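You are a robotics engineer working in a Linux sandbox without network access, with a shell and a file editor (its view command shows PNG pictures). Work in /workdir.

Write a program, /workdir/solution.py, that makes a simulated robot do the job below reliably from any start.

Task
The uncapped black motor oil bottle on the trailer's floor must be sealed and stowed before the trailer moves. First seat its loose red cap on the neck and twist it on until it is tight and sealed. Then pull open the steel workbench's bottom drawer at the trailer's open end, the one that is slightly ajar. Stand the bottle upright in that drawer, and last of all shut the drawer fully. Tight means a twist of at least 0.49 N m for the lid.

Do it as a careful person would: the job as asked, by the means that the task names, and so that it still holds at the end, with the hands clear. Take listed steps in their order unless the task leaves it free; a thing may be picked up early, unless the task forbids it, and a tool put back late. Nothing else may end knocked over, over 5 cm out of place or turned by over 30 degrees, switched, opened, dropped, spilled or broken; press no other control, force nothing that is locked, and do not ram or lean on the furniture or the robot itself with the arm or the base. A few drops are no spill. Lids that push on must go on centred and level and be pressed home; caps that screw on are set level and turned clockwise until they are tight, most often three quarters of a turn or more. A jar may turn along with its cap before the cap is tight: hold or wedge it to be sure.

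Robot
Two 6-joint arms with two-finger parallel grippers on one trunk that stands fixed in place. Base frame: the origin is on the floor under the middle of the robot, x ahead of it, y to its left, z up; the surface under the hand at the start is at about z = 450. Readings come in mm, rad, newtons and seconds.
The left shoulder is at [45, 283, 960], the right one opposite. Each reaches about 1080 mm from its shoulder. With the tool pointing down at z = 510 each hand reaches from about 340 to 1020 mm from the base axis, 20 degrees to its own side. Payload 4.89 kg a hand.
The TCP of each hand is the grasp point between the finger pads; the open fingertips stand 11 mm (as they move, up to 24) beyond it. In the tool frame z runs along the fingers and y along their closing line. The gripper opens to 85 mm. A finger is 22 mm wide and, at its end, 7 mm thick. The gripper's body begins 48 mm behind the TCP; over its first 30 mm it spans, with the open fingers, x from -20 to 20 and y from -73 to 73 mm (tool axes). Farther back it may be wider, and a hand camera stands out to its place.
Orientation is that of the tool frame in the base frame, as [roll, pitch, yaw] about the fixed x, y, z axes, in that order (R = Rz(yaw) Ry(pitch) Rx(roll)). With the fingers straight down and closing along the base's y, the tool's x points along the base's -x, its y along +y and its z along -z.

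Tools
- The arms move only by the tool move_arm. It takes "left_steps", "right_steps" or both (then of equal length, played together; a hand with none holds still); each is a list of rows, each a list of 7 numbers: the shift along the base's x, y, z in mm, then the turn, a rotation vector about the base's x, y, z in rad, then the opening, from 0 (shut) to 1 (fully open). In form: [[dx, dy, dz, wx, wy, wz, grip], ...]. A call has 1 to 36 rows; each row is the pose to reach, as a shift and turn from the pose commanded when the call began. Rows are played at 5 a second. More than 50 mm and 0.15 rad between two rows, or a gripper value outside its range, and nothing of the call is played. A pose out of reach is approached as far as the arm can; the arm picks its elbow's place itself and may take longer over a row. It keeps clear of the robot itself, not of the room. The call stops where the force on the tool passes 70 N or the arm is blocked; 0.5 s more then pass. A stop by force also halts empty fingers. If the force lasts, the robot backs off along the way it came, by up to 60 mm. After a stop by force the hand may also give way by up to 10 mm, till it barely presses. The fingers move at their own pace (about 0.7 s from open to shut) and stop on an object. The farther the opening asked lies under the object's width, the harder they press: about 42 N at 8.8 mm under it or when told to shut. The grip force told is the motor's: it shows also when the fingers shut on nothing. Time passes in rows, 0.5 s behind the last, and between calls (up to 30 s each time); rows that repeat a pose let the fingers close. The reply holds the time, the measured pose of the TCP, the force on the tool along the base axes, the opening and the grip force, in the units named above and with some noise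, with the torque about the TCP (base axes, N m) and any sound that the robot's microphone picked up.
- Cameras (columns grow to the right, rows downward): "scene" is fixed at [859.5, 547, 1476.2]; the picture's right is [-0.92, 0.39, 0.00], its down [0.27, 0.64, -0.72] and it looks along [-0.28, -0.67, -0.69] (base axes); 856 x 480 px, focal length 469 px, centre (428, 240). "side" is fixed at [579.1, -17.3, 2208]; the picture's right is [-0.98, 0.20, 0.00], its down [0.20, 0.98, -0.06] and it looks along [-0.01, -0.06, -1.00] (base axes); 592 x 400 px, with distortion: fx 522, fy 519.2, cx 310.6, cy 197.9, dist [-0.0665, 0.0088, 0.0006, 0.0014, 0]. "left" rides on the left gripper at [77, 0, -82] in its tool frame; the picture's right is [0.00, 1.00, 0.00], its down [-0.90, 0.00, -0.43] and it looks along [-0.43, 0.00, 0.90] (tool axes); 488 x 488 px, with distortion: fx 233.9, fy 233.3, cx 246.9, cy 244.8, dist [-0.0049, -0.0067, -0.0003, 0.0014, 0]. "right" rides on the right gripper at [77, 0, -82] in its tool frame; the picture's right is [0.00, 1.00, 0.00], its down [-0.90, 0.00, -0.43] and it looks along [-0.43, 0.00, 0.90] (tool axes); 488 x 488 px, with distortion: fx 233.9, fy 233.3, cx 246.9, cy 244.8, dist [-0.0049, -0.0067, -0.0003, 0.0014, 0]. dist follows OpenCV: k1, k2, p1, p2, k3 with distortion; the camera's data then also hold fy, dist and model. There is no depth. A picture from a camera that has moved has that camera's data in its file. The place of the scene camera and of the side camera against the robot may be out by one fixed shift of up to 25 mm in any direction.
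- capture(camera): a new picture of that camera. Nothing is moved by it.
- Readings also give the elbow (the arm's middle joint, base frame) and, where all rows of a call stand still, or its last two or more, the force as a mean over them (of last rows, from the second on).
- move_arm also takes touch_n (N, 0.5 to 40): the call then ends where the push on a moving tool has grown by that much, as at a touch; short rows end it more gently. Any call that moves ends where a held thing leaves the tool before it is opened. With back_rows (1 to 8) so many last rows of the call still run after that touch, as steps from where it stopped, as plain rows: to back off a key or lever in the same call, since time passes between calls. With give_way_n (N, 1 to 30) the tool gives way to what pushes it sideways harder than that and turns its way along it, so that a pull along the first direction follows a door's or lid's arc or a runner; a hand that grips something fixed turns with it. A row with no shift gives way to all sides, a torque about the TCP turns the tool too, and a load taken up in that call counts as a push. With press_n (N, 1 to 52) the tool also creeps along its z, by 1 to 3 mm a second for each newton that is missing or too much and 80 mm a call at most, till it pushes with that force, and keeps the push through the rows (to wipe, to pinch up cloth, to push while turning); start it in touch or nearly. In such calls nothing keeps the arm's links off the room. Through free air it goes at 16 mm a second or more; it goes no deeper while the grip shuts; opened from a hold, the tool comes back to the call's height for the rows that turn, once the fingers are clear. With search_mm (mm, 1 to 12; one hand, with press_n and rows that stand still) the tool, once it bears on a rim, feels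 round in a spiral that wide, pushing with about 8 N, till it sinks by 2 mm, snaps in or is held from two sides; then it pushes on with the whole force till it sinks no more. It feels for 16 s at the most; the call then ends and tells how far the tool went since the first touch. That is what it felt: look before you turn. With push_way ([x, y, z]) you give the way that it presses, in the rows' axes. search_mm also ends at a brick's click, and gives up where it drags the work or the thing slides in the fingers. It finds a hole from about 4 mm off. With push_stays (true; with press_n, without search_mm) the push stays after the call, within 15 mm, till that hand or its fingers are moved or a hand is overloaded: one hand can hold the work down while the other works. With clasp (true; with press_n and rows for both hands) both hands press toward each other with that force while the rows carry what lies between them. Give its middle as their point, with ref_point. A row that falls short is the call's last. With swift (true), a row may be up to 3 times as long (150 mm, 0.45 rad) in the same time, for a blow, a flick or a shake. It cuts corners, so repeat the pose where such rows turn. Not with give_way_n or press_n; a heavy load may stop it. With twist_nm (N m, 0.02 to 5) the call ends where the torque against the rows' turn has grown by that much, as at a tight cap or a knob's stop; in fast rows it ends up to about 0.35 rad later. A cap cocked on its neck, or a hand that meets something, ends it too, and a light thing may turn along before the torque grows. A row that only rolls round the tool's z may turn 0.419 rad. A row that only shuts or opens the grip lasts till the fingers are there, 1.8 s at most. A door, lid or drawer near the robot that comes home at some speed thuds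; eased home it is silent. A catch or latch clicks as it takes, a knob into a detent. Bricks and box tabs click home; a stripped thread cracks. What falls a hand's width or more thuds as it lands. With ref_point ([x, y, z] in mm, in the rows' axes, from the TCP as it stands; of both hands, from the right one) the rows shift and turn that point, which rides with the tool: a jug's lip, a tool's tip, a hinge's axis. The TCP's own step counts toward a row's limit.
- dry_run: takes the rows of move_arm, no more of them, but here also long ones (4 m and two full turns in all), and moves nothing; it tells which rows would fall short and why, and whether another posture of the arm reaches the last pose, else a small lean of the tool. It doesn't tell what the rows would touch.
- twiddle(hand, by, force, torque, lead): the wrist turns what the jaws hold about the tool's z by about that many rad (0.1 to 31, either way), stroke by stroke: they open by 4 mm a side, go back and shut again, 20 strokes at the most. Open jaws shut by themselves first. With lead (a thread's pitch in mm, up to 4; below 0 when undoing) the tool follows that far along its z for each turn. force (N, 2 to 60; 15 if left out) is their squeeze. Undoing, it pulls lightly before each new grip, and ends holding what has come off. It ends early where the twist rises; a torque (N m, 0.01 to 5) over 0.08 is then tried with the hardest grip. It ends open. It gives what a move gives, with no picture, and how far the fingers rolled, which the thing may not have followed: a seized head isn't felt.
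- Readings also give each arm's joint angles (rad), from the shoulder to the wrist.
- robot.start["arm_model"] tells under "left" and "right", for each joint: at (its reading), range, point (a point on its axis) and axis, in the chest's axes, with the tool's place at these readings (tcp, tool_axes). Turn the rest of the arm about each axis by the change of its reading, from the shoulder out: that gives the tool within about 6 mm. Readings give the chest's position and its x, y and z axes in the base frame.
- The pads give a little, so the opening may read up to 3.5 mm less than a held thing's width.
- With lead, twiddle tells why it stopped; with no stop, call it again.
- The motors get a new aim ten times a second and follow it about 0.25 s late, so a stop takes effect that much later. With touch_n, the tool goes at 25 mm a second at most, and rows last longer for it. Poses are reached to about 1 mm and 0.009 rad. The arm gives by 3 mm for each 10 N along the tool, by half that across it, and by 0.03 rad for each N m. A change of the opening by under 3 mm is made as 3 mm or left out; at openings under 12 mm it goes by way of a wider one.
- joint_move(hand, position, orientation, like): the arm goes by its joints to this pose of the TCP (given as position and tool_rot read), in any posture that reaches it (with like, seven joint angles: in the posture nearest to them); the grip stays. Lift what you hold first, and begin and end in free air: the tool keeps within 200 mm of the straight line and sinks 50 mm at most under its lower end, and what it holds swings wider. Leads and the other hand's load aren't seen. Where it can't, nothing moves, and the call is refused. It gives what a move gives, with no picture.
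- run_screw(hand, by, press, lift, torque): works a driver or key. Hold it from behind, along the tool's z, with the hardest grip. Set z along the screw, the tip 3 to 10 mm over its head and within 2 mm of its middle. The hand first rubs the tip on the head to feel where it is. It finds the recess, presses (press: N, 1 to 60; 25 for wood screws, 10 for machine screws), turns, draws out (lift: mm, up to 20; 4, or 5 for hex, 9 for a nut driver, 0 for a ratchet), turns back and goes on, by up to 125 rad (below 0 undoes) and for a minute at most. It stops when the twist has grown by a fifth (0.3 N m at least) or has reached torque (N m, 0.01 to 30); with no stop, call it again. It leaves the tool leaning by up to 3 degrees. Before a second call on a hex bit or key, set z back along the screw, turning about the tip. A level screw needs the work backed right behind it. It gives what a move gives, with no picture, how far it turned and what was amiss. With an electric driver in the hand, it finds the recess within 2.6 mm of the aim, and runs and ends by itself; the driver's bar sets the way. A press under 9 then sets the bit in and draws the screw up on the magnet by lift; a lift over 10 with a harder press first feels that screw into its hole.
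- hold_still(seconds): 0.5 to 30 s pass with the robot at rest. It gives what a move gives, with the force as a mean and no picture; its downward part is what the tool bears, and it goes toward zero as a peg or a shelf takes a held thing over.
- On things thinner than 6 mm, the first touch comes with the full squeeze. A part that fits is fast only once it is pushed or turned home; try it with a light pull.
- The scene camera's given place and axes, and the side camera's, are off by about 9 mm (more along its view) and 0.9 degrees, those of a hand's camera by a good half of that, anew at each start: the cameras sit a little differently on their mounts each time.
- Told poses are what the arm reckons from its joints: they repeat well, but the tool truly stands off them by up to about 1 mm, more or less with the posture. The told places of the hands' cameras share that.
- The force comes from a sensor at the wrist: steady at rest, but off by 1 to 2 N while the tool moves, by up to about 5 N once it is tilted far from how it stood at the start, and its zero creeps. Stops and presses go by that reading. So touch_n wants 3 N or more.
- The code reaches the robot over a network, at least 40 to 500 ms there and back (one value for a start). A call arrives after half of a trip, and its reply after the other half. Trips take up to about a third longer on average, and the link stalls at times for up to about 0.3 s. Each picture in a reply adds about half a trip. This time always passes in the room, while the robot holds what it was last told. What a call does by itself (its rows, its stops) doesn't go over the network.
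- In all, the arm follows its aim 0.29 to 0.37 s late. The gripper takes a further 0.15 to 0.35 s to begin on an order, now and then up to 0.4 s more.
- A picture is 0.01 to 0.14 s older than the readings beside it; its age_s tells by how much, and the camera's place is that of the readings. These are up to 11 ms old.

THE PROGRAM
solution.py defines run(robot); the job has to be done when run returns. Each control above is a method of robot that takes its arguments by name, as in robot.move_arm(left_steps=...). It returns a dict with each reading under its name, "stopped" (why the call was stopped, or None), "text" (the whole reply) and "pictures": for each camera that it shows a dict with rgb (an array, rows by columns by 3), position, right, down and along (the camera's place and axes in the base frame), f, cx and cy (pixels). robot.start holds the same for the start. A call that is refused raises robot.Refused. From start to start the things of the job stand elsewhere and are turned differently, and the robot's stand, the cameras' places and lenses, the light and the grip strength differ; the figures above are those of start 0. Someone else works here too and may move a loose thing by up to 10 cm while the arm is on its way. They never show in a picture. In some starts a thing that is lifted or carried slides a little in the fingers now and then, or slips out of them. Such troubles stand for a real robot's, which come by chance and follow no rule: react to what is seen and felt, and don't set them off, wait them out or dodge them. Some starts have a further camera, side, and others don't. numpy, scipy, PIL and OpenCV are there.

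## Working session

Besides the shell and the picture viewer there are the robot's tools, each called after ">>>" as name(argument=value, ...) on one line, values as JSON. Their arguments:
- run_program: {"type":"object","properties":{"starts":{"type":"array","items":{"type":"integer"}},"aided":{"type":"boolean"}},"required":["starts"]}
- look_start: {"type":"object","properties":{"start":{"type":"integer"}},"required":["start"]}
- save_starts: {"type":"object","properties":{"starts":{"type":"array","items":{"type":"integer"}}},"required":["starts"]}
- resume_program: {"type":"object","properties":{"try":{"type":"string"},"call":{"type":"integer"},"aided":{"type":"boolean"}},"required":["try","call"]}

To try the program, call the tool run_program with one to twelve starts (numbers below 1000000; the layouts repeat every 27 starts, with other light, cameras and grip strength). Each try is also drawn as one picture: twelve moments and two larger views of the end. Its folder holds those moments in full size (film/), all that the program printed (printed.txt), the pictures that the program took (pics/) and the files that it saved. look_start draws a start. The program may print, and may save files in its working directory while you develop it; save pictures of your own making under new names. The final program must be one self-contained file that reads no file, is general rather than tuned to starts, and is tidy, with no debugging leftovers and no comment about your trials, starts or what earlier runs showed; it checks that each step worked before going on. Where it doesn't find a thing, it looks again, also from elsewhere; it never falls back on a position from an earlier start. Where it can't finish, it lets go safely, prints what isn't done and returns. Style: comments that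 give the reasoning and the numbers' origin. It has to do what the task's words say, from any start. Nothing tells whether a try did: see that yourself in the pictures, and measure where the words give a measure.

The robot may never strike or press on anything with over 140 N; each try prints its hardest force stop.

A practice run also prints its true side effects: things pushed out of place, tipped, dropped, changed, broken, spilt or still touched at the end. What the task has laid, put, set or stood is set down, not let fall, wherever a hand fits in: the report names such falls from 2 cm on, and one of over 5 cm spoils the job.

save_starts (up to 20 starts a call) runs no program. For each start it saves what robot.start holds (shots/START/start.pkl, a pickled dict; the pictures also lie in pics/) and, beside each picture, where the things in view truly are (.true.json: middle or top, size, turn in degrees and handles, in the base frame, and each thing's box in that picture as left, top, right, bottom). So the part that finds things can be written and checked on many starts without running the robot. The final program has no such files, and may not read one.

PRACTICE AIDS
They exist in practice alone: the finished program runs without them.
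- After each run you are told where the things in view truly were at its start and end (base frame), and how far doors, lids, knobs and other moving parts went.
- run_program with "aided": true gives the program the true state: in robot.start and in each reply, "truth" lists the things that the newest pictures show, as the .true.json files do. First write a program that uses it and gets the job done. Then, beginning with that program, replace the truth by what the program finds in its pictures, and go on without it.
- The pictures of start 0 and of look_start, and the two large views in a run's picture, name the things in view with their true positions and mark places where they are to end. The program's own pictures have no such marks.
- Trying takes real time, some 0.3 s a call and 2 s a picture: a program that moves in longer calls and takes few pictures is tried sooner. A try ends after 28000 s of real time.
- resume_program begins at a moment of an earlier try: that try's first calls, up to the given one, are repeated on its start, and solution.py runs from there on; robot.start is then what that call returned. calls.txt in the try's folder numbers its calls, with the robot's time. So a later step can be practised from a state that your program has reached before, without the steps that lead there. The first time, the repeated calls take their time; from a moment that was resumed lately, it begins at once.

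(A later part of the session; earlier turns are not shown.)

View /tmp/m_scene.png

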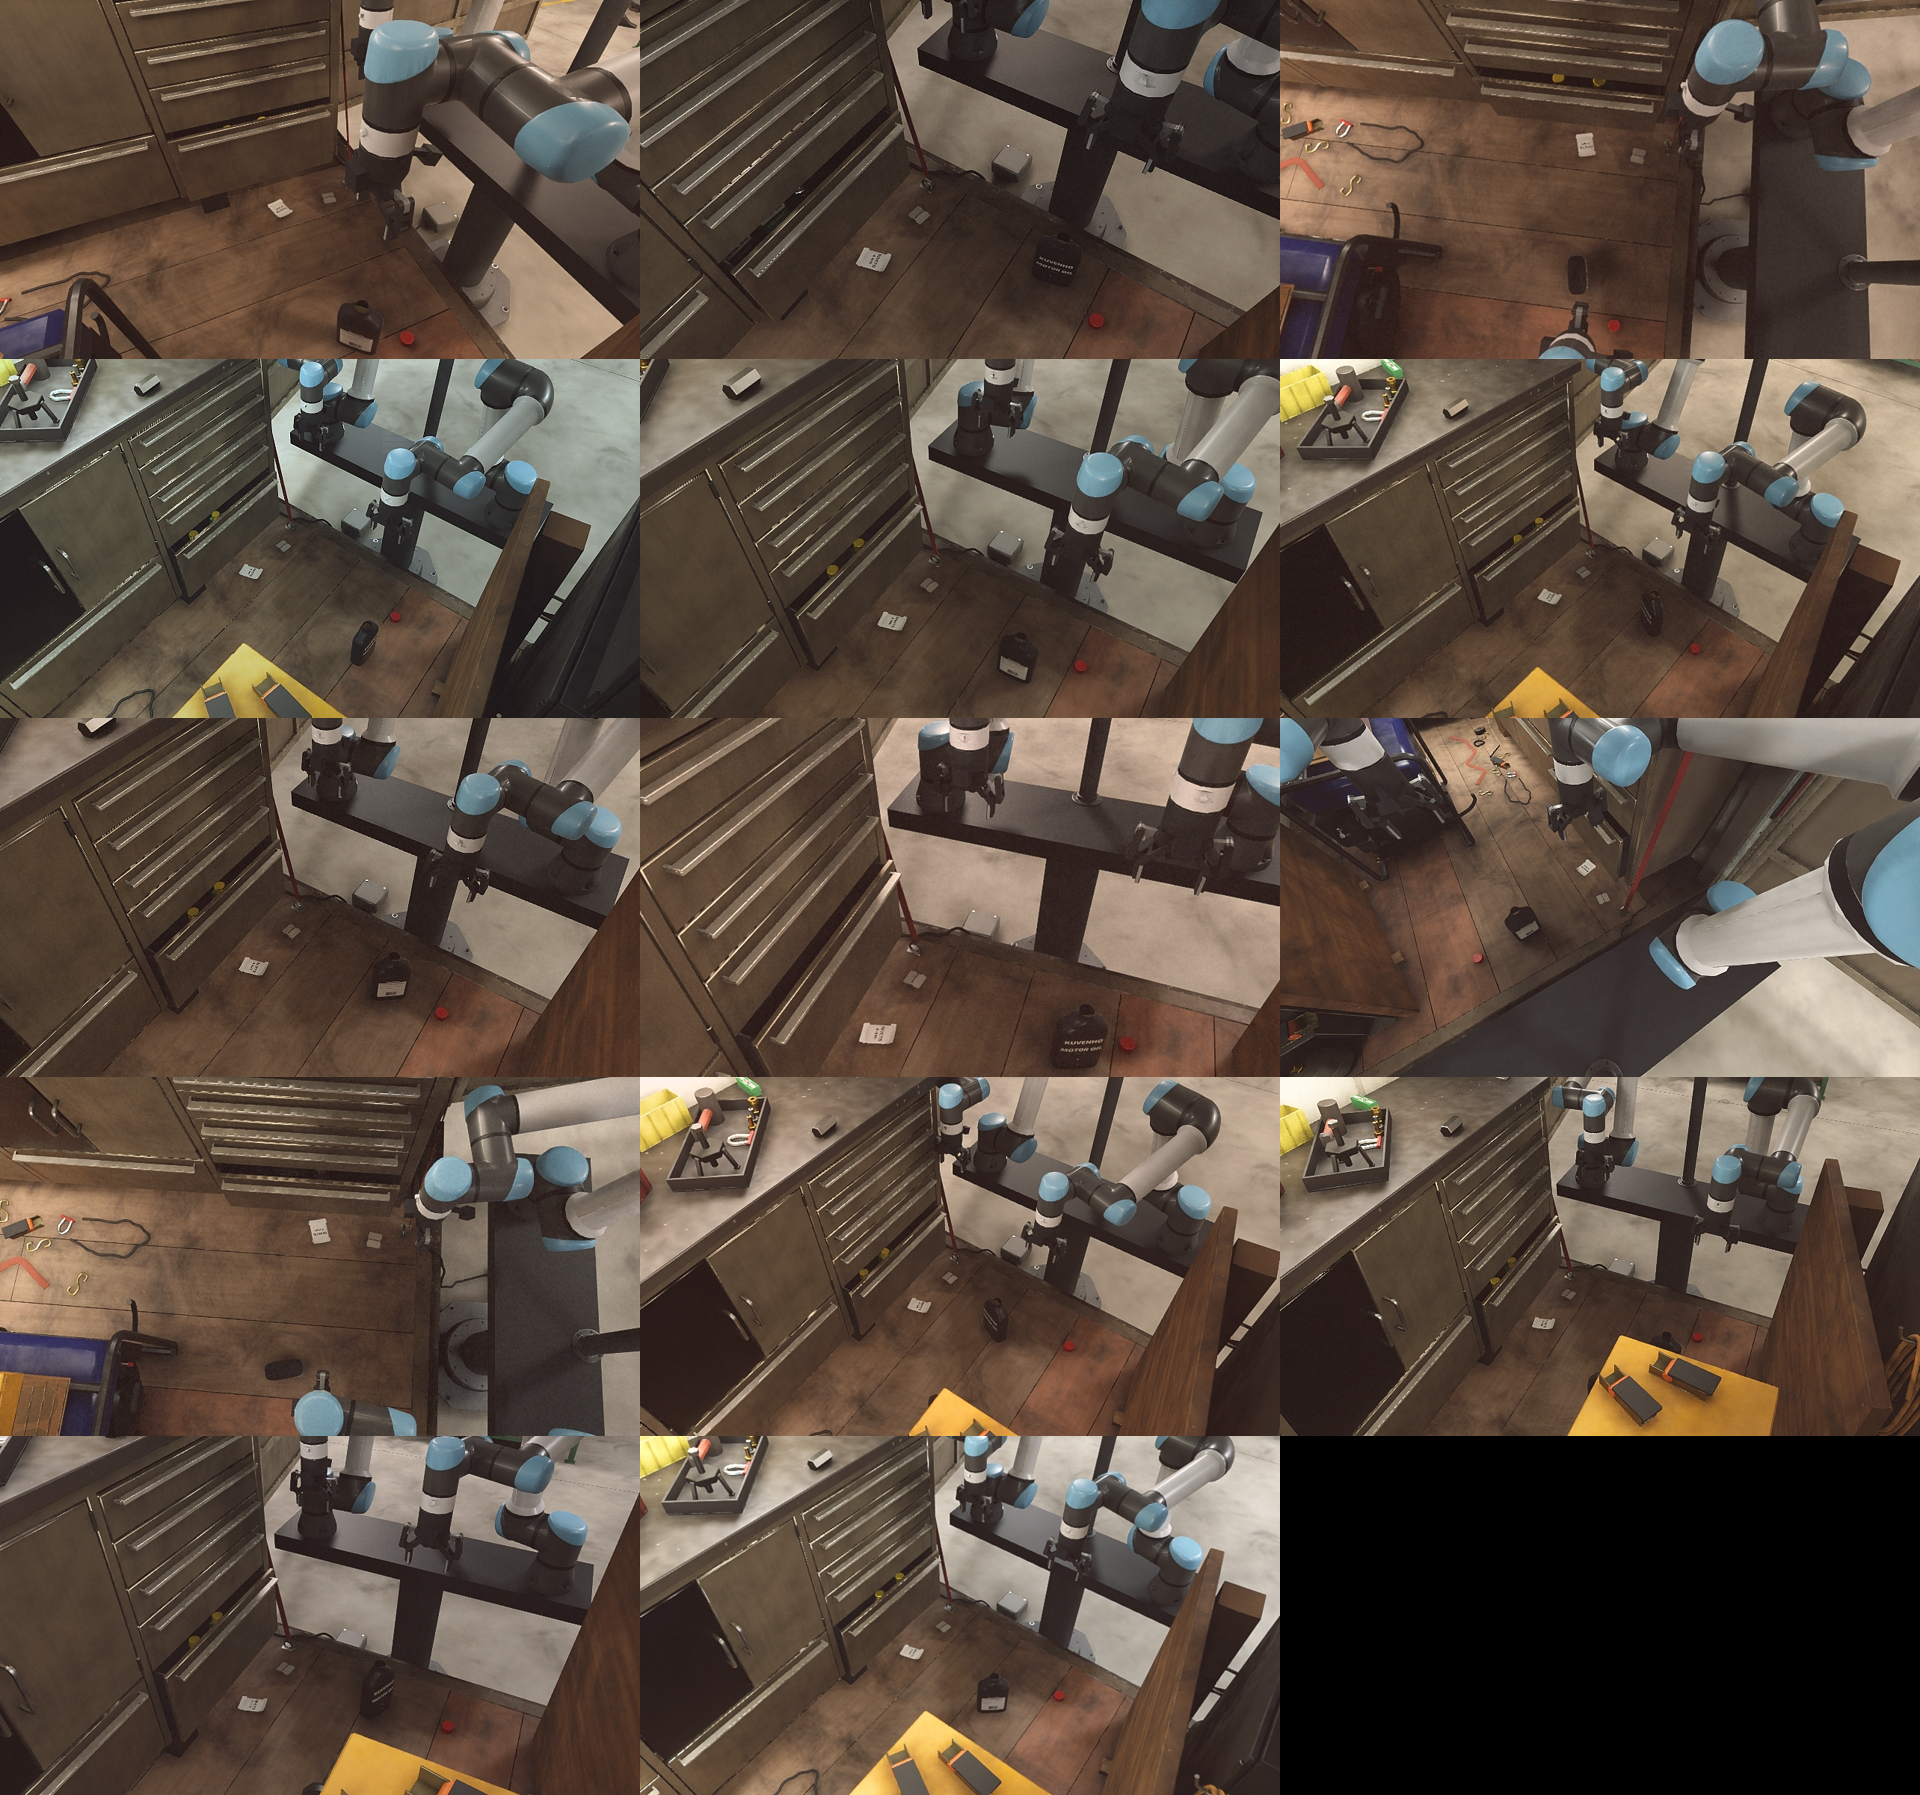

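View /tmp/m_left.png

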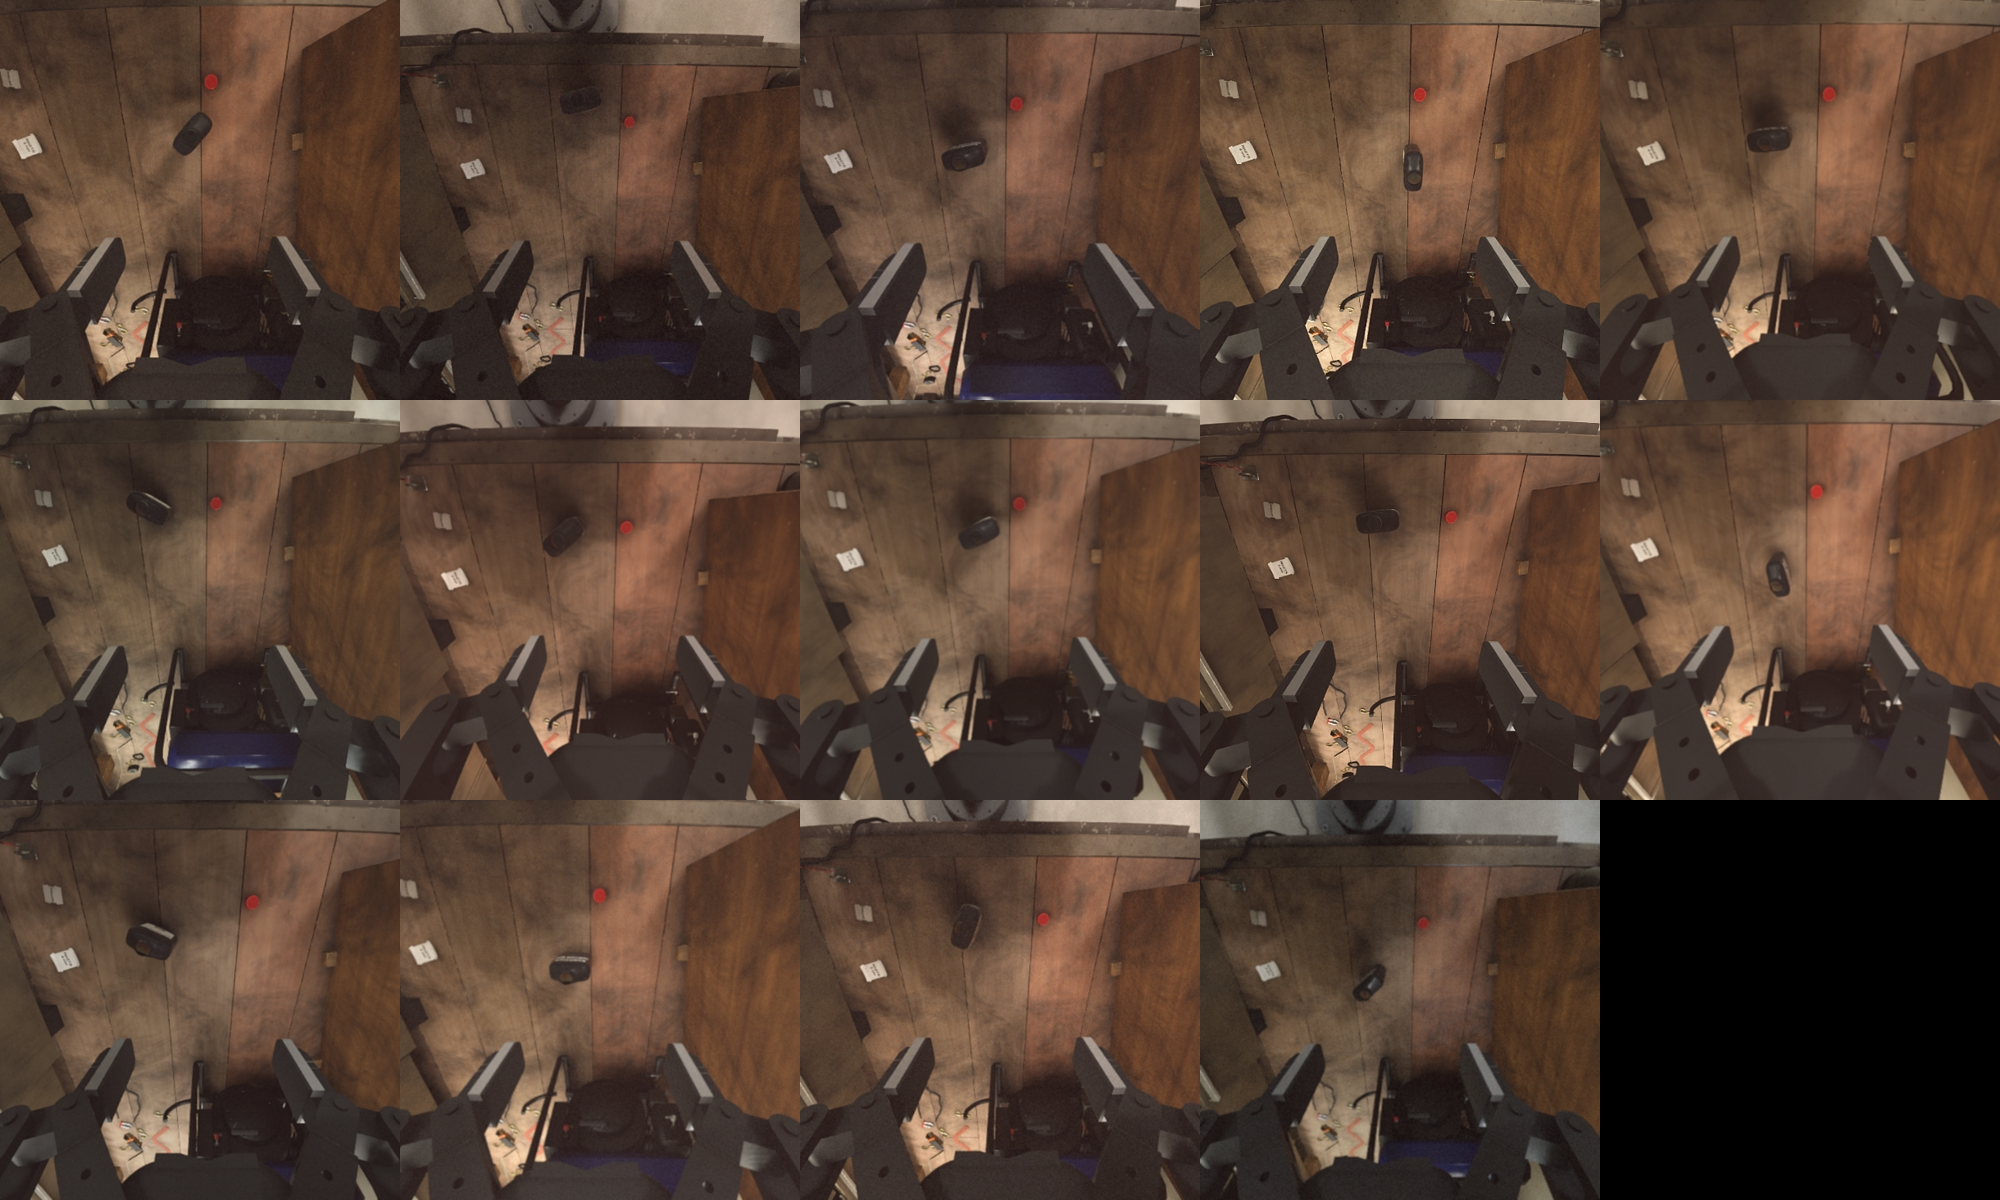

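View /tmp/m_right.png

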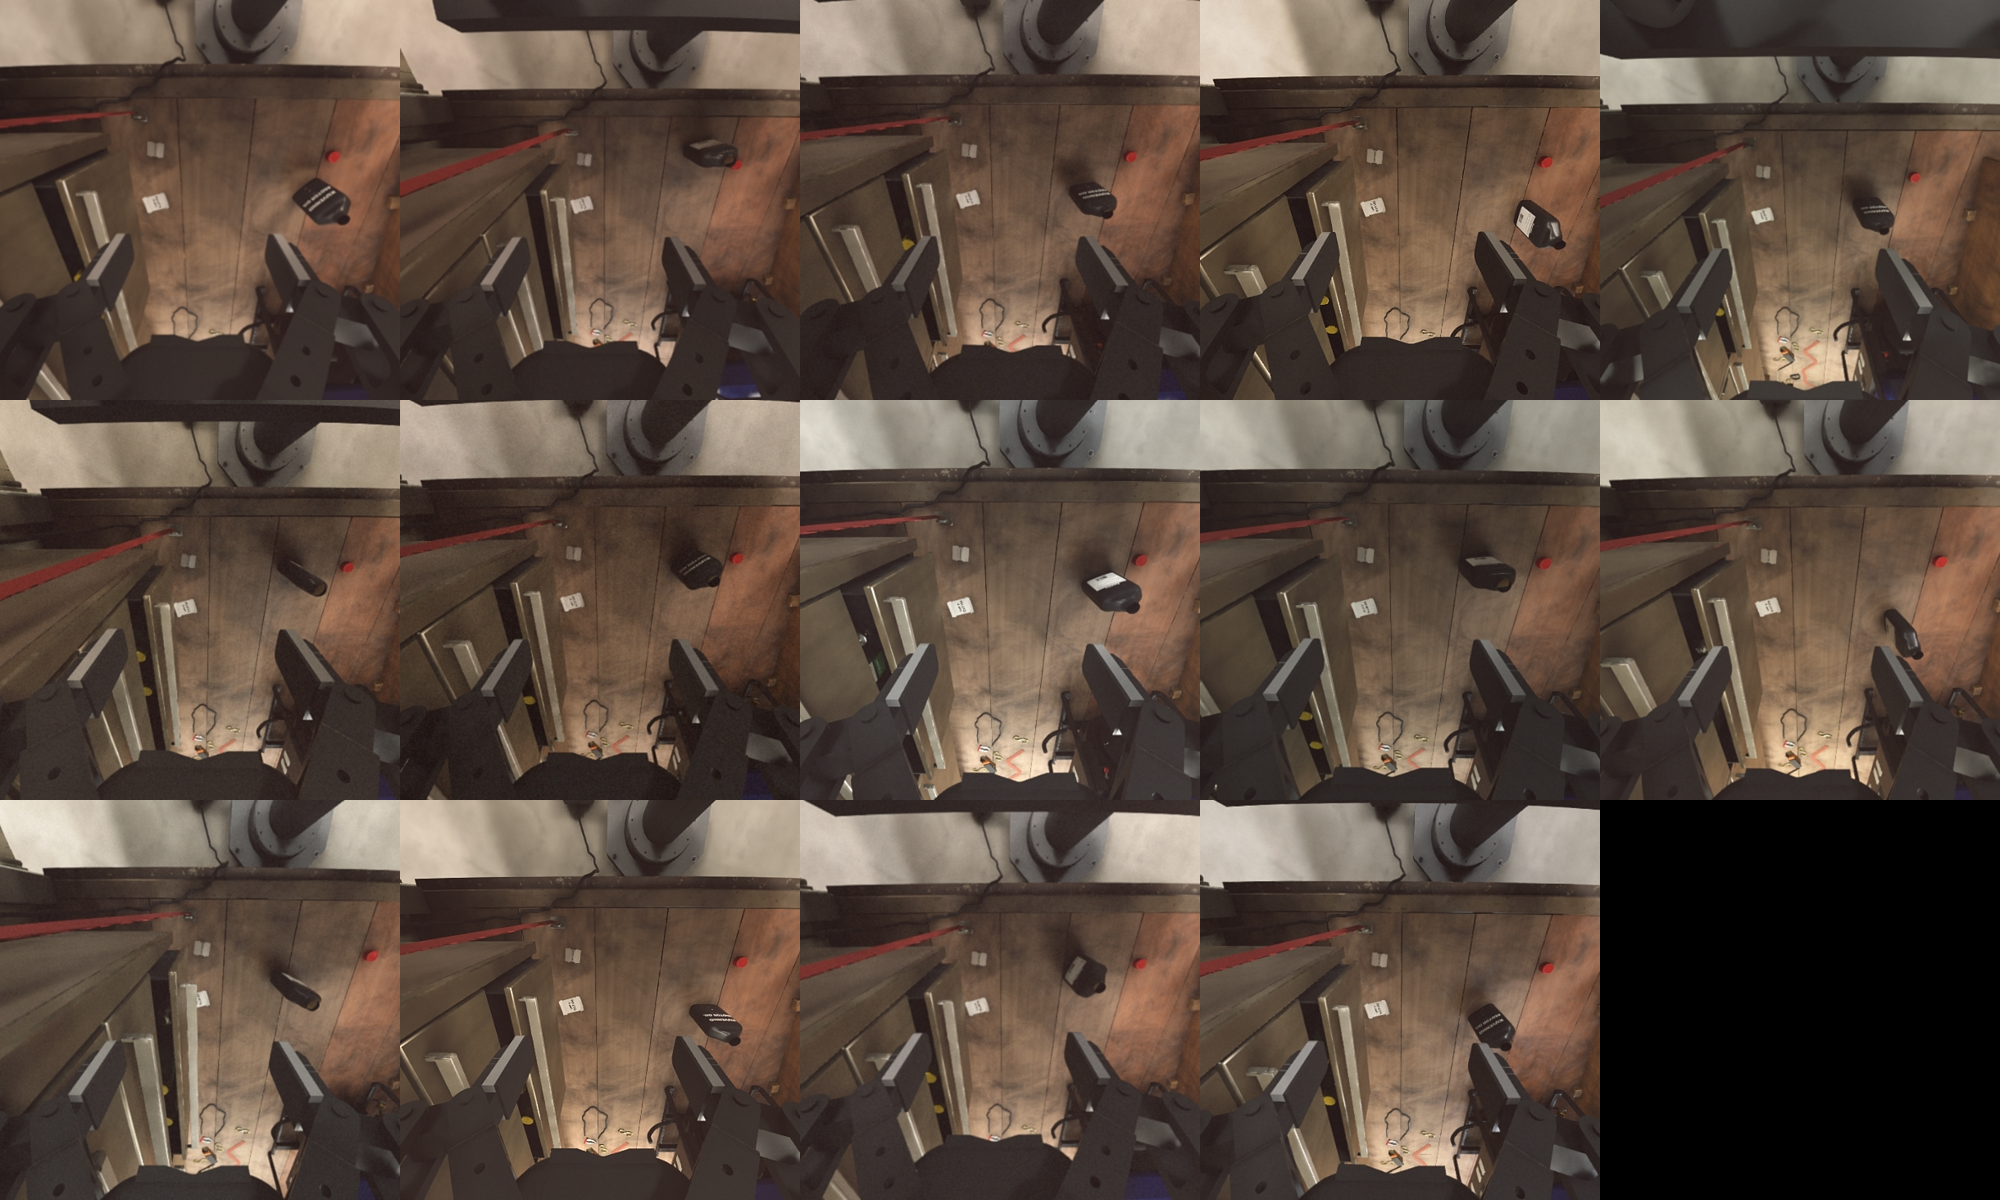

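>>> save_starts(starts=[14,15,16,17,18,19,20,21,22,23,24,25,26,27,28,54,1000])

```text
shots/14: start.pkl, pics/000_scene.true.json, pics/000_right.true.json, pics/000_left.true.json
shots/15: start.pkl, pics/000_scene.true.json, pics/000_right.true.json, pics/000_left.true.json
shots/16: start.pkl, pics/000_scene.true.json, pics/000_right.true.json, pics/000_left.true.json, pics/000_side.true.json
shots/17: start.pkl, pics/000_scene.true.json, pics/000_right.true.json, pics/000_left.true.json
shots/18: start.pkl, pics/000_scene.true.json, pics/000_right.true.json, pics/000_left.true.json
shots/19: start.pkl, pics/000_scene.true.json, pics/000_right.true.json, pics/000_left.true.json
shots/20: start.pkl, pics/000_scene.true.json, pics/000_right.true.json, pics/000_left.true.json, pics/000_side.true.json
shots/21: start.pkl, pics/000_scene.true.json, pics/000_right.true.json, pics/000_left.true.json, pics/000_side.true.json
shots/22: start.pkl, pics/000_scene.true.json, pics/000_right.true.json, pics/000_left.true.json
shots/23: start.pkl, pics/000_scene.true.json, pics/000_right.true.json, pics/000_left.true.json, pics/000_side.true.json
shots/24: start.pkl, pics/000_scene.true.json, pics/000_right.true.json, pics/000_left.true.json
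shots/25: start.pkl, pics/000_scene.true.json, pics/000_right.true.json, pics/000_left.true.json, pics/000_side.true.json
shots/26: start.pkl, pics/000_scene.true.json, pics/000_right.true.json, pics/000_left.true.json
shots/27: start.pkl, pics/000_scene.true.json, pics/000_right.true.json, pics/000_left.true.json
shots/28: start.pkl, pics/000_scene.true.json, pics/000_right.true.json, pics/000_left.true.json
shots/54: start.pkl, pics/000_scene.true.json, pics/000_right.true.json, pics/000_left.true.json
shots/1000: start.pkl, pics/000_scene.true.json, pics/000_right.true.json, pics/000_left.true.json, pics/000_side.true.json
```

```bash
cd /workdir; cat > summ.py <<'E'
import json,glob,pickle,sys,os
import numpy as np
seen={}
for s in sorted(int(x) for x in os.listdir('shots')):
    d=pickle.load(open(f'shots/{s}/start.pkl','rb'))
    T={}
    for f in glob.glob(f'shots/{s}/pics/*.true.json'):
        for t in json.load(open(f))['things']: T[t['name']]=t
    b=T.get('motor oil bottle'); dr=T.get('steel workbench near bottom drawer')
    p=d['pictures']['left']; q=d['pictures']['right']
    print(s,'L',d['left_position'],'R',d['right_position'],'b',b['centre'][:2],b['yaw'],b['size'],'dr',dr['handles'],dr['now'],'cam',np.round(p['position']-d['left_position']),np.round(p['along'],2),p['f'],p['rgb'].shape[:2],np.round(q['position']-d['right_position']),q['f'])
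    for n,t in T.items():
        if n not in seen: seen[n]=(s,{k:v for k,v in t.items() if k not in('name','box','moves')})
for n,v in seen.items(): print(n,v)
E
python3 summ.py

```

```text
0 L [645.2, 220.7, 1036.8] R [432.2, -196.0, 1024.5] b [631.0, 198.0] -43.0 [117.0, 58.0, 223.0] dr [[713.0, -364.0, 835.0]] 40.0 cam [-76.   0.  82.] [ 0.43 -0.   -0.9 ] 233.9 (488, 488) [-77.  -0.  80.] 233.9
1 L [539.4, 152.2, 1129.7] R [379.9, -283.8, 1120.5] b [438.0, 90.0] 103.0 [117.0, 58.0, 223.0] dr [[713.0, -364.0, 835.0]] 40.0 cam [-76.  -0.  82.] [ 0.43 -0.   -0.9 ] 233.9 (488, 488) [-77.  -0.  81.] 233.9
2 L [583.4, 210.0, 1049.7] R [420.9, -219.1, 1096.7] b [636.0, 101.0] -79.0 [117.0, 58.0, 223.0] dr [[713.0, -364.0, 835.0]] 40.0 cam [-77.  -0.  82.] [ 0.43 -0.   -0.9 ] 233.9 (488, 488) [-77.  -0.  81.] 233.9
3 L [617.0, 200.3, 1057.6] R [403.8, -248.9, 1043.8] b [708.0, 229.0] -180.0 [117.0, 58.0, 223.0] dr [[713.0, -364.0, 835.0]] 40.0 cam [-77.   0.  82.] [ 0.43 -0.   -0.9 ] 233.9 (488, 488) [-76.   0.  81.] 233.9
4 L [626.5, 172.6, 1049.4] R [337.2, -192.2, 1115.4] b [620.0, 77.0] -85.0 [117.0, 58.0, 223.0] dr [[713.0, -364.0, 835.0]] 40.0 cam [-76.   0.  81.] [ 0.43 -0.   -0.9 ] 233.9 (488, 488) [-77.  -0.  81.] 233.9
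5 L [600.9, 196.2, 1125.0] R [371.9, -294.2, 1095.7] b [516.0, 45.0] 61.0 [117.0, 58.0, 223.0] dr [[713.0, -364.0, 835.0]] 40.0 cam [-77.  -0.  82.] [ 0.43  0.   -0.9 ] 233.9 (488, 488) [-78.   0.  80.] 233.9
6 L [530.5, 181.3, 1034.8] R [408.0, -241.5, 1085.2] b [518.0, 69.0] -52.0 [117.0, 58.0, 223.0] dr [[713.0, -364.0, 835.0]] 40.0 cam [-77.  -0.  82.] [ 0.43 -0.   -0.9 ] 233.9 (488, 488) [-78.  -0.  80.] 233.9
7 L [597.7, 192.6, 1074.4] R [427.9, -204.7, 1025.5] b [579.0, 128.0] 113.0 [117.0, 58.0, 223.0] dr [[713.0, -364.0, 835.0]] 40.0 cam [-77.   0.  82.] [ 0.43  0.   -0.9 ] 233.9 (488, 488) [-77.   0.  81.] 233.9
8 L [552.3, 94.8, 1083.4] R [413.8, -232.1, 1022.1] b [508.0, 22.0] 96.0 [117.0, 58.0, 223.0] dr [[713.0, -364.0, 835.0]] 40.0 cam [-76.  -0.  82.] [ 0.43 -0.   -0.9 ] 233.9 (488, 488) [-77.  -0.  81.] 233.9
9 L [618.0, 200.0, 1078.6] R [416.4, -226.4, 1052.6] b [748.0, 128.0] -167.0 [117.0, 58.0, 223.0] dr [[713.0, -364.0, 835.0]] 40.0 cam [-78.  -0.  81.] [ 0.43  0.   -0.9 ] 233.9 (488, 488) [-76.  -0.  80.] 233.9
10 L [592.7, 102.6, 1026.8] R [434.7, -353.6, 1064.9] b [601.0, -36.0] 66.0 [117.0, 58.0, 223.0] dr [[713.0, -364.0, 835.0]] 40.0 cam [-77.   0.  82.] [ 0.43 -0.   -0.9 ] 233.9 (488, 488) [-77.  -0.  81.] 233.9
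11 L [619.2, 256.9, 1049.8] R [408.2, -242.1, 1061.6] b [701.0, 167.0] -91.0 [117.0, 58.0, 223.0] dr [[713.0, -364.0, 835.0]] 40.0 cam [-77.   0.  82.] [ 0.43  0.   -0.9 ] 233.9 (488, 488) [-77.  -0.  81.] 233.9
12 L [548.8, 113.8, 1075.5] R [390.6, -269.0, 1078.3] b [517.0, 12.0] 156.0 [117.0, 58.0, 223.0] dr [[713.0, -364.0, 835.0]] 40.0 cam [-76.   0.  81.] [ 0.43 -0.   -0.9 ] 233.9 (488, 488) [-76.  -0.  81.] 233.9
13 L [534.1, 168.2, 1125.1] R [392.4, -266.7, 1059.0] b [698.0, 57.0] -50.0 [117.0, 58.0, 223.0] dr [[713.0, -364.0, 835.0]] 40.0 cam [-76.  -0.  82.] [ 0.43 -0.   -0.9 ] 233.9 (488, 488) [-77.  -0.  81.] 233.9
14 L [543.1, 139.9, 1030.6] R [402.9, -249.4, 1071.2] b [536.0, 83.0] 135.0 [117.0, 58.0, 223.0] dr [[713.0, -364.0, 835.0]] 40.0 cam [-77.   0.  82.] [ 0.43  0.   -0.9 ] 233.9 (488, 488) [-77.  -0.  80.] 233.9
15 L [544.1, 133.9, 1080.6] R [375.9, -288.6, 1106.5] b [455.0, 82.0] 64.0 [117.0, 58.0, 223.0] dr [[712.0, -364.0, 835.0]] 40.0 cam [-77.   1.  81.] [ 0.43 -0.   -0.9 ] 233.9 (488, 488) [-77.  -0.  81.] 233.9
16 L [709.7, 306.6, 1028.4] R [415.6, -228.5, 1034.7] b [643.0, 290.0] -120.0 [117.0, 58.0, 223.0] dr [[713.0, -364.0, 835.0]] 40.0 cam [-77.   0.  81.] [ 0.43  0.   -0.9 ] 233.9 (488, 488) [-78.   0.  81.] 233.9
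17 L [529.6, 184.0, 1111.3] R [387.6, -273.6, 1050.0] b [615.0, 74.0] -170.0 [117.0, 58.0, 223.0] dr [[713.0, -364.0, 835.0]] 40.0 cam [-76.   0.  80.] [ 0.43 -0.   -0.9 ] 233.9 (488, 488) [-76.   0.  80.] 233.9
18 L [547.6, 120.2, 1077.6] R [444.0, -341.9, 1061.4] b [490.0, -3.0] -134.0 [117.0, 58.0, 223.0] dr [[713.0, -364.0, 835.0]] 40.0 cam [-77.  -1.  82.] [ 0.43 -0.   -0.9 ] 233.9 (488, 488) [-78.  -0.  81.] 233.9
19 L [538.5, 155.7, 1098.0] R [398.3, -258.1, 1034.3] b [683.0, -29.0] -17.0 [117.0, 58.0, 223.0] dr [[713.0, -364.0, 835.0]] 40.0 cam [-77.   0.  82.] [ 0.43 -0.   -0.9 ] 233.9 (488, 488) [-77.   0.  81.] 233.9
20 L [556.7, 62.3, 1046.6] R [350.3, -319.9, 1083.5] b [381.0, -46.0] 94.0 [117.0, 58.0, 223.0] dr [[713.0, -364.0, 835.0]] 40.0 cam [-76.   0.  82.] [ 0.43  0.   -0.9 ] 233.9 (488, 488) [-77.  -0.  80.] 233.9
21 L [543.3, 137.9, 1105.7] R [331.7, -201.2, 1120.9] b [570.0, -43.0] 145.0 [117.0, 58.0, 223.0] dr [[713.0, -364.0, 835.0]] 40.0 cam [-77.  -0.  82.] [ 0.43 -0.   -0.9 ] 233.9 (488, 488) [-78.  -0.  80.] 233.9
22 L [556.2, 69.4, 1049.9] R [379.6, -283.3, 1101.2] b [468.0, -73.0] 80.0 [117.0, 58.0, 223.0] dr [[713.0, -364.0, 835.0]] 40.0 cam [-77.  -0.  82.] [ 0.43 -0.   -0.9 ] 233.9 (488, 488) [-77.   0.  80.] 233.9
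23 L [542.7, 140.0, 1099.3] R [414.6, -229.9, 1094.7] b [661.0, 26.0] -103.0 [117.0, 58.0, 223.0] dr [[713.0, -364.0, 835.0]] 40.0 cam [-77.  -0.  82.] [ 0.43 -0.   -0.9 ] 233.9 (488, 488) [-77.  -0.  80.] 233.9
24 L [543.1, 139.2, 1024.9] R [401.2, -253.0, 1035.2] b [515.0, 125.0] -83.0 [117.0, 58.0, 223.0] dr [[713.0, -364.0, 835.0]] 40.0 cam [-77.   0.  82.] [ 0.43  0.   -0.9 ] 233.9 (488, 488) [-77.  -0.  81.] 233.9
25 L [542.1, 142.9, 1095.2] R [406.5, -244.7, 1080.4] b [650.0, 190.0] 56.0 [117.0, 58.0, 223.0] dr [[713.0, -364.0, 835.0]] 40.0 cam [-77.   0.  82.] [ 0.43  0.   -0.9 ] 233.9 (488, 488) [-77.   0.  81.] 233.9
26 L [525.5, 194.4, 1052.8] R [397.8, -258.0, 1034.1] b [703.0, 133.0] 132.0 [117.0, 58.0, 223.0] dr [[713.0, -364.0, 835.0]] 40.0 cam [-76.  -0.  82.] [ 0.43  0.   -0.9 ] 233.9 (488, 488) [-77.  -0.  81.] 233.9
27 L [529.9, 181.9, 1118.6] R [420.1, -219.6, 1045.6] b [631.0, 198.0] -43.0 [117.0, 58.0, 223.0] dr [[713.0, -364.0, 835.0]] 40.0 cam [-77.   0.  82.] [ 0.43  0.   -0.9 ] 233.9 (488, 488) [-76.   0.  81.] 233.9
28 L [551.0, 103.6, 1083.4] R [404.1, -248.1, 1055.3] b [438.0, 90.0] 103.0 [117.0, 58.0, 223.0] dr [[713.0, -364.0, 835.0]] 40.0 cam [-77.   0.  82.] [ 0.43 -0.   -0.9 ] 233.9 (488, 488) [-77.   0.  81.] 233.9
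54 L [567.0, 235.8, 1037.3] R [436.9, -183.4, 1098.7] b [631.0, 198.0] -43.0 [117.0, 58.0, 223.0] dr [[713.0, -364.0, 835.0]] 40.0 cam [-78.   0.  82.] [ 0.43  0.   -0.9 ] 233.9 (488, 488) [-78.   1.  80.] 233.9
1000 L [549.6, 110.1, 1103.9] R [412.7, -234.3, 1074.7] b [438.0, 90.0] 103.0 [117.0, 58.0, 223.0] dr [[713.0, -364.0, 835.0]] 40.0 cam [-77.  -0.  82.] [ 0.43  0.   -0.9 ] 233.9 (488, 488) [-77.   0.  81.] 233.9
motor oil bottle (0, {'centre': [631.0, 198.0, 561.0], 'size': [117.0, 58.0, 223.0], 'yaw': -43.0, 'tilt': 0, 'foot_top_z': [450.0, 673.0]})
steel workbench near bottom drawer (0, {'centre': [713.0, -532.0, 696.0], 'handles': [[713.0, -364.0, 835.0]], 'axis': [0.0, 1.0, 0.0], 'now': 40.0, 'shut_open': [0.0, 320.0]})
tie-down strap (0, {'centre': [375.0, -479.0, 975.0], 'corners': [[450.0, -553.0, 1405.0], [364.0, -396.0, 485.0], [364.0, -396.0, 485.0], [383.0, -551.0, 1403.0]], 'top_z': 1405.0})
plywood board (0, {'centre': [830.0, 592.0, 880.0], 'size': [100.0, 840.0, 860.0], 'yaw': -80.0, 'tilt': 0, 'foot_top_z': [450.0, 1310.0]})
steel workbench near bottom drawer inside (1, {'top': [713.0, -595.0, 610.0], 'size': [499.0, 370.0], 'yaw': -180.0})
bottle jack box (5, {'centre': [478.0, 628.0, 1105.0], 'size': [105.0, 100.0, 270.0], 'yaw': -84.0, 'tilt': 0, 'foot_top_z': [970.0, 1240.0]})
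steel workbench near third drawer (10, {'centre': [713.0, -588.0, 1039.0], 'handles': [[713.0, -404.0, 1090.0]], 'axis': [0.0, 1.0, 0.0], 'now': 0.0, 'shut_open': [0.0, 320.0]})
steel workbench near fourth drawer (10, {'centre': [713.0, -586.0, 1148.0], 'handles': [[713.0, -404.0, 1205.0]], 'axis': [0.0, 1.0, 0.0], 'now': 0.0, 'shut_open': [0.0, 320.0]})
steel workbench near second drawer (10, {'centre': [713.0, -581.0, 907.0], 'handles': [[713.0, -404.0, 985.0]], 'axis': [0.0, 1.0, 0.0], 'now': 0.0, 'shut_open': [0.0, 320.0]})
steel workbench near top drawer (10, {'centre': [713.0, -588.0, 1258.0], 'handles': [[713.0, -404.0, 1307.0]], 'axis': [0.0, 1.0, 0.0], 'now': 0.0, 'shut_open': [0.0, 320.0]})
power cord (10, {'centre': [296.0, -574.0, 716.0], 'corners': [[485.0, -818.0, 1690.0], [190.0, -262.0, 232.0], [-95.0, -350.0, 30.0], [382.0, -821.0, 1412.0]], 'top_z': 1690.0})
hitch ball (10, {'centre': [615.0, -446.0, 664.0], 'size': [56.0, 56.0, 108.0], 'yaw': -160.0, 'tilt': 0, 'foot_top_z': [610.0, 718.0]})
narrow locker lower door (16, {'centre': [749.0, 729.0, 935.0], 'handles': [[478.0, 684.0, 935.0]], 'axis': [0.0, 0.0, 1.0], 'pivot': [1047.0, 722.0, 460.0], 'now': 0.0, 'shut_open': [0.0, 60.0]})
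```

```bash
mkdir -p /workdir/dev && cd /workdir/dev && cat > kin.py <<'E'
import numpy as np, pickle
from scipy.spatial.transform import Rotation as Rot
class Arm:
    def __init__(s,model,chest=(0,0,960)):
        keep=[0,1,3,4,5,6]
        s.at=np.array(model['at'])[keep]; s.range=np.array(model['range'])[keep]
        s.pt=np.array(model['point'])[keep]+chest; s.ax=np.array(model['axis'])[keep]
        s.ax/=np.linalg.norm(s.ax,axis=1)[:,None]
        s.tcp=np.array(model['tcp'])+chest; s.R=np.array(model['tool_axes']).T
    def fk(s,q):
        R=np.eye(3); t=np.zeros(3); P=[];A=[]
        for p,a,d in zip(s.pt,s.ax,q-s.at):
            P.append(R@p+t); A.append(R@a)
            r=Rot.from_rotvec(a*d).as_matrix()
            t=t+R@(p-r@p); R=R@r
        return R@s.tcp+t,R@s.R,np.array(P),np.array(A)
    def ik(s,p,R,q,n=40):
        q=q.copy()
        for i in range(n):
            t,r,P,A=s.fk(q)
            e=np.r_[p-t,300*Rot.from_matrix(R@r.T).as_rotvec()]
            if np.linalg.norm(e)<0.2: break
            J=np.r_[np.cross(A,t-P).T,300*A.T]
            d=J.T@np.linalg.solve(J@J.T+25*np.eye(6),e)
            q+=d*min(1,0.3/np.abs(d).max())
        return q,np.linalg.norm(e)
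def tool(az,down,roll=0):
    """z along azimuth az (deg), dipping by down; camera (tool +x) on upper/back side when roll=0"""
    a,d=np.radians([az,down])
    z=np.array([np.cos(a)*np.cos(d),np.sin(a)*np.cos(d),-np.sin(d)])
    x=np.array([np.cos(a)*np.sin(d),np.sin(a)*np.sin(d),np.cos(d)])
    R=np.c_[x,np.cross(z,x),z]
    return R@Rot.from_euler('z',roll,degrees=True).as_matrix()
def load(s=0):
    d=pickle.load(open(f'/workdir/shots/{s}/start.pkl','rb'))
    return {h:Arm(d['arm_model'][h]) for h in('left','right')},d
def track(arm,q,p,R,n=12):
    p0,R0,_,_=arm.fk(q); w=Rot.from_matrix(R@R0.T).as_rotvec()
    for u in np.linspace(0,1,n+1)[1:]:
        q,e=arm.ik(p0+u*(p-p0),Rot.from_rotvec(w*u).as_matrix()@R0,q)
    return q,e
if __name__=='__main__':
    np.set_printoptions(precision=2,suppress=True,linewidth=200)
    A,d=load(0)
    for h in A:
        print(h,A[h].range.T)
    a=A['right']
    for x in (560,713):
      for y in (-364,-84):
        for az,dn,roll in ((-90,45,0),(-90,45,180),(-90,20,0),(-90,20,180),(-90,5,0),(-90,5,180)):
            q,e=track(a,a.at,np.array([x,y,835.]),tool(az,dn,roll),30)
            print(x,y,az,dn,roll,q,round(e,1),a.fk(q)[2][2:].round(0).tolist())
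    a=A['left']
    for x in (520,600,713,800):
        for y in (-200,-300):
            q,e=track(a,a.at,np.array([x,y,830.]),tool(180,90),30)
            print(x,y,q,round(e,1),a.fk(q)[2][2:].round(0).tolist())
E
python3 kin.py
```

```text
left [[-2.97 -1.66  0.03 -1.15 -2.97 -3.05]
 [ 2.97  1.95  2.86  4.76  2.97  3.05]]
right [[-2.97 -1.66  0.03 -1.15 -2.97 -3.05]
 [ 2.97  1.95  2.86  4.76  2.97  3.05]]
560 -364 -90 45 0 [ 0.18  0.48  2.01  2.32  2.34 -1.32] 0.0 [[253.0, -378.0, 1336.0], [486.0, -335.0, 1024.0], [463.0, -210.0, 1024.0], [560.0, -264.0, 935.0]]
560 -364 -90 45 180 [0.18 0.48 2.01 2.32 2.34 1.82] 0.0 [[253.0, -378.0, 1336.0], [486.0, -336.0, 1024.0], [463.0, -211.0, 1024.0], [560.0, -264.0, 935.0]]
560 -364 -90 20 0 [ 0.28  0.64  1.89  1.88  2.7  -0.87] 0.0 [[303.0, -343.0, 1300.0], [519.0, -281.0, 978.0], [484.0, -159.0, 978.0], [560.0, -231.0, 884.0]]
560 -364 -90 20 180 [0.28 0.64 1.89 1.88 2.7  2.27] 0.0 [[303.0, -343.0, 1300.0], [519.0, -281.0, 978.0], [483.0, -159.0, 978.0], [560.0, -231.0, 884.0]]
560 -364 -90 5 0 [ 0.3   0.78  1.71  1.2   2.83 -0.27] 0.0 [[343.0, -324.0, 1263.0], [571.0, -253.0, 952.0], [533.0, -131.0, 952.0], [560.0, -223.0, 847.0]]
560 -364 -90 5 180 [0.3  0.78 1.71 1.2  2.83 2.87] 0.0 [[343.0, -324.0, 1263.0], [571.0, -253.0, 952.0], [533.0, -131.0, 952.0], [560.0, -223.0, 847.0]]
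560 -84 -90 45 0 [ 0.6   0.74  1.42  1.64  2.19 -0.8 ] 0.2 [[292.0, -251.0, 1274.0], [561.0, -67.0, 1055.0], [488.0, 38.0, 1055.0], [560.0, 17.0, 935.0]]
560 -84 -90 45 180 [0.6  0.74 1.42 1.65 2.19 2.34] 0.0 [[292.0, -252.0, 1274.0], [560.0, -67.0, 1055.0], [488.0, 38.0, 1055.0], [560.0, 16.0, 935.0]]
560 -84 -90 20 0 [ 0.67  0.97  1.12  1.06  2.4  -0.41] 0.0 [[332.0, -198.0, 1200.0], [599.0, 12.0, 1004.0], [520.0, 112.0, 1004.0], [560.0, 49.0, 884.0]]
560 -84 -90 20 180 [0.67 0.97 1.12 1.06 2.4  2.73] 0.0 [[332.0, -198.0, 1200.0], [599.0, 12.0, 1004.0], [520.0, 112.0, 1004.0], [560.0, 49.0, 884.0]]
560 -84 -90 5 0 [ 0.68  1.15  0.89  0.61  2.46 -0.11] 0.0 [[357.0, -170.0, 1133.0], [629.0, 50.0, 955.0], [549.0, 148.0, 955.0], [560.0, 57.0, 847.0]]
560 -84 -90 5 180 [0.68 1.15 0.89 0.61 2.46 3.03] 0.0 [[357.0, -170.0, 1133.0], [629.0, 50.0, 955.0], [549.0, 148.0, 955.0], [560.0, 57.0, 847.0]]
713 -364 -90 45 0 [ 0.14  0.73  1.56  2.15  2.35 -1.37] 0.0 [[339.0, -374.0, 1277.0], [633.0, -332.0, 1020.0], [615.0, -207.0, 1020.0], [713.0, -264.0, 935.0]]
713 -364 -90 45 180 [0.14 0.73 1.56 2.15 2.35 1.77] 0.0 [[339.0, -374.0, 1277.0], [633.0, -332.0, 1020.0], [615.0, -207.0, 1020.0], [713.0, -264.0, 935.0]]
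713 -364 -90 20 0 [ 0.22  0.87  1.44  1.77  2.73 -0.99] 0.0 [[375.0, -342.0, 1234.0], [657.0, -279.0, 969.0], [629.0, -155.0, 969.0], [713.0, -231.0, 884.0]]
713 -364 -90 20 180 [0.22 0.87 1.44 1.77 2.73 2.15] 0.0 [[375.0, -342.0, 1234.0], [657.0, -279.0, 969.0], [629.0, -155.0, 969.0], [713.0, -231.0, 884.0]]
713 -364 -90 5 0 [ 0.24  1.    1.22  1.01  2.89 -0.34] 0.0 [[407.0, -328.0, 1188.0], [709.0, -255.0, 950.0], [679.0, -131.0, 950.0], [713.0, -223.0, 847.0]]
713 -364 -90 5 180 [0.24 1.   1.22 1.01 2.89 2.8 ] 0.0 [[407.0, -328.0, 1188.0], [709.0, -255.0, 950.0], [679.0, -131.0, 950.0], [713.0, -223.0, 847.0]]
713 -84 -90 45 0 [ 0.5   1.01  0.93  1.49  2.24 -0.92] 0.0 [[372.0, -243.0, 1188.0], [694.0, -68.0, 1049.0], [634.0, 44.0, 1049.0], [713.0, 16.0, 935.0]]
713 -84 -90 45 180 [0.5  1.01 0.93 1.49 2.24 2.23] 0.0 [[372.0, -243.0, 1188.0], [694.0, -68.0, 1049.0], [634.0, 44.0, 1049.0], [713.0, 16.0, 935.0]]
713 -84 -90 20 0 [ 0.56  1.3   0.45  0.79  2.49 -0.5 ] 0.0 [[404.0, -198.0, 1072.0], [732.0, 6.0, 1000.0], [665.0, 113.0, 1000.0], [713.0, 49.0, 884.0]]
713 -84 -90 20 180 [0.56 1.3  0.45 0.79 2.5  2.64] 0.1 [[404.0, -198.0, 1073.0], [732.0, 5.0, 1000.0], [665.0, 113.0, 1000.0], [713.0, 49.0, 884.0]]
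713 -84 -90 5 0 [ 0.57  1.54  0.08  0.21  2.57 -0.14] 31.6 [[414.0, -185.0, 973.0], [744.0, 26.0, 955.0], [675.0, 133.0, 955.0], [690.0, 42.0, 848.0]]
713 -84 -90 5 180 [0.57 1.56 0.02 0.19 2.57 3.  ] 32.1 [[414.0, -185.0, 963.0], [744.0, 26.0, 956.0], [676.0, 133.0, 956.0], [691.0, 43.0, 848.0]]
520 -200 [0.76 0.82 1.22 2.04 1.57 0.76] 0.0 [[281.0, 201.0, 1250.0], [535.0, -39.0, 1072.0], [447.0, -131.0, 1072.0], [520.0, -200.0, 972.0]]
520 -300 [0.84 1.04 0.8  1.84 1.57 0.84] 0.0 [[298.0, 142.0, 1176.0], [549.0, -141.0, 1072.0], [454.0, -225.0, 1072.0], [520.0, -300.0, 972.0]]
600 -200 [0.69 0.94 0.99 1.93 1.57 0.69] 0.0 [[321.0, 195.0, 1210.0], [604.0, -38.0, 1072.0], [523.0, -136.0, 1072.0], [600.0, -200.0, 972.0]]
600 -300 [0.78 1.22 0.43 1.66 1.57 0.78] 0.0 [[340.0, 135.0, 1106.0], [618.0, -139.0, 1072.0], [529.0, -230.0, 1072.0], [600.0, -300.0, 972.0]]
713 -200 [0.61 1.22 0.43 1.65 1.57 0.61] 0.0 [[384.0, 185.0, 1104.0], [704.0, -39.0, 1072.0], [631.0, -143.0, 1072.0], [713.0, -200.0, 972.0]]
713 -300 [0.69 1.31 0.29 1.63 1.57 0.69] 46.7 [[371.0, 153.0, 1071.0], [673.0, -98.0, 1062.0], [592.0, -195.0, 1062.0], [671.0, -262.0, 966.0]]
800 -200 [0.56 1.39 0.1  1.5  1.57 0.56] 48.9 [[411.0, 193.0, 1034.0], [743.0, -14.0, 1065.0], [676.0, -122.0, 1065.0], [761.0, -175.0, 966.0]]
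800 -300 [0.64 1.4  0.1  1.52 1.57 0.64] 114.0 [[392.0, 164.0, 1030.0], [706.0, -70.0, 1057.0], [630.0, -172.0, 1057.0], [711.0, -232.0, 959.0]]
```

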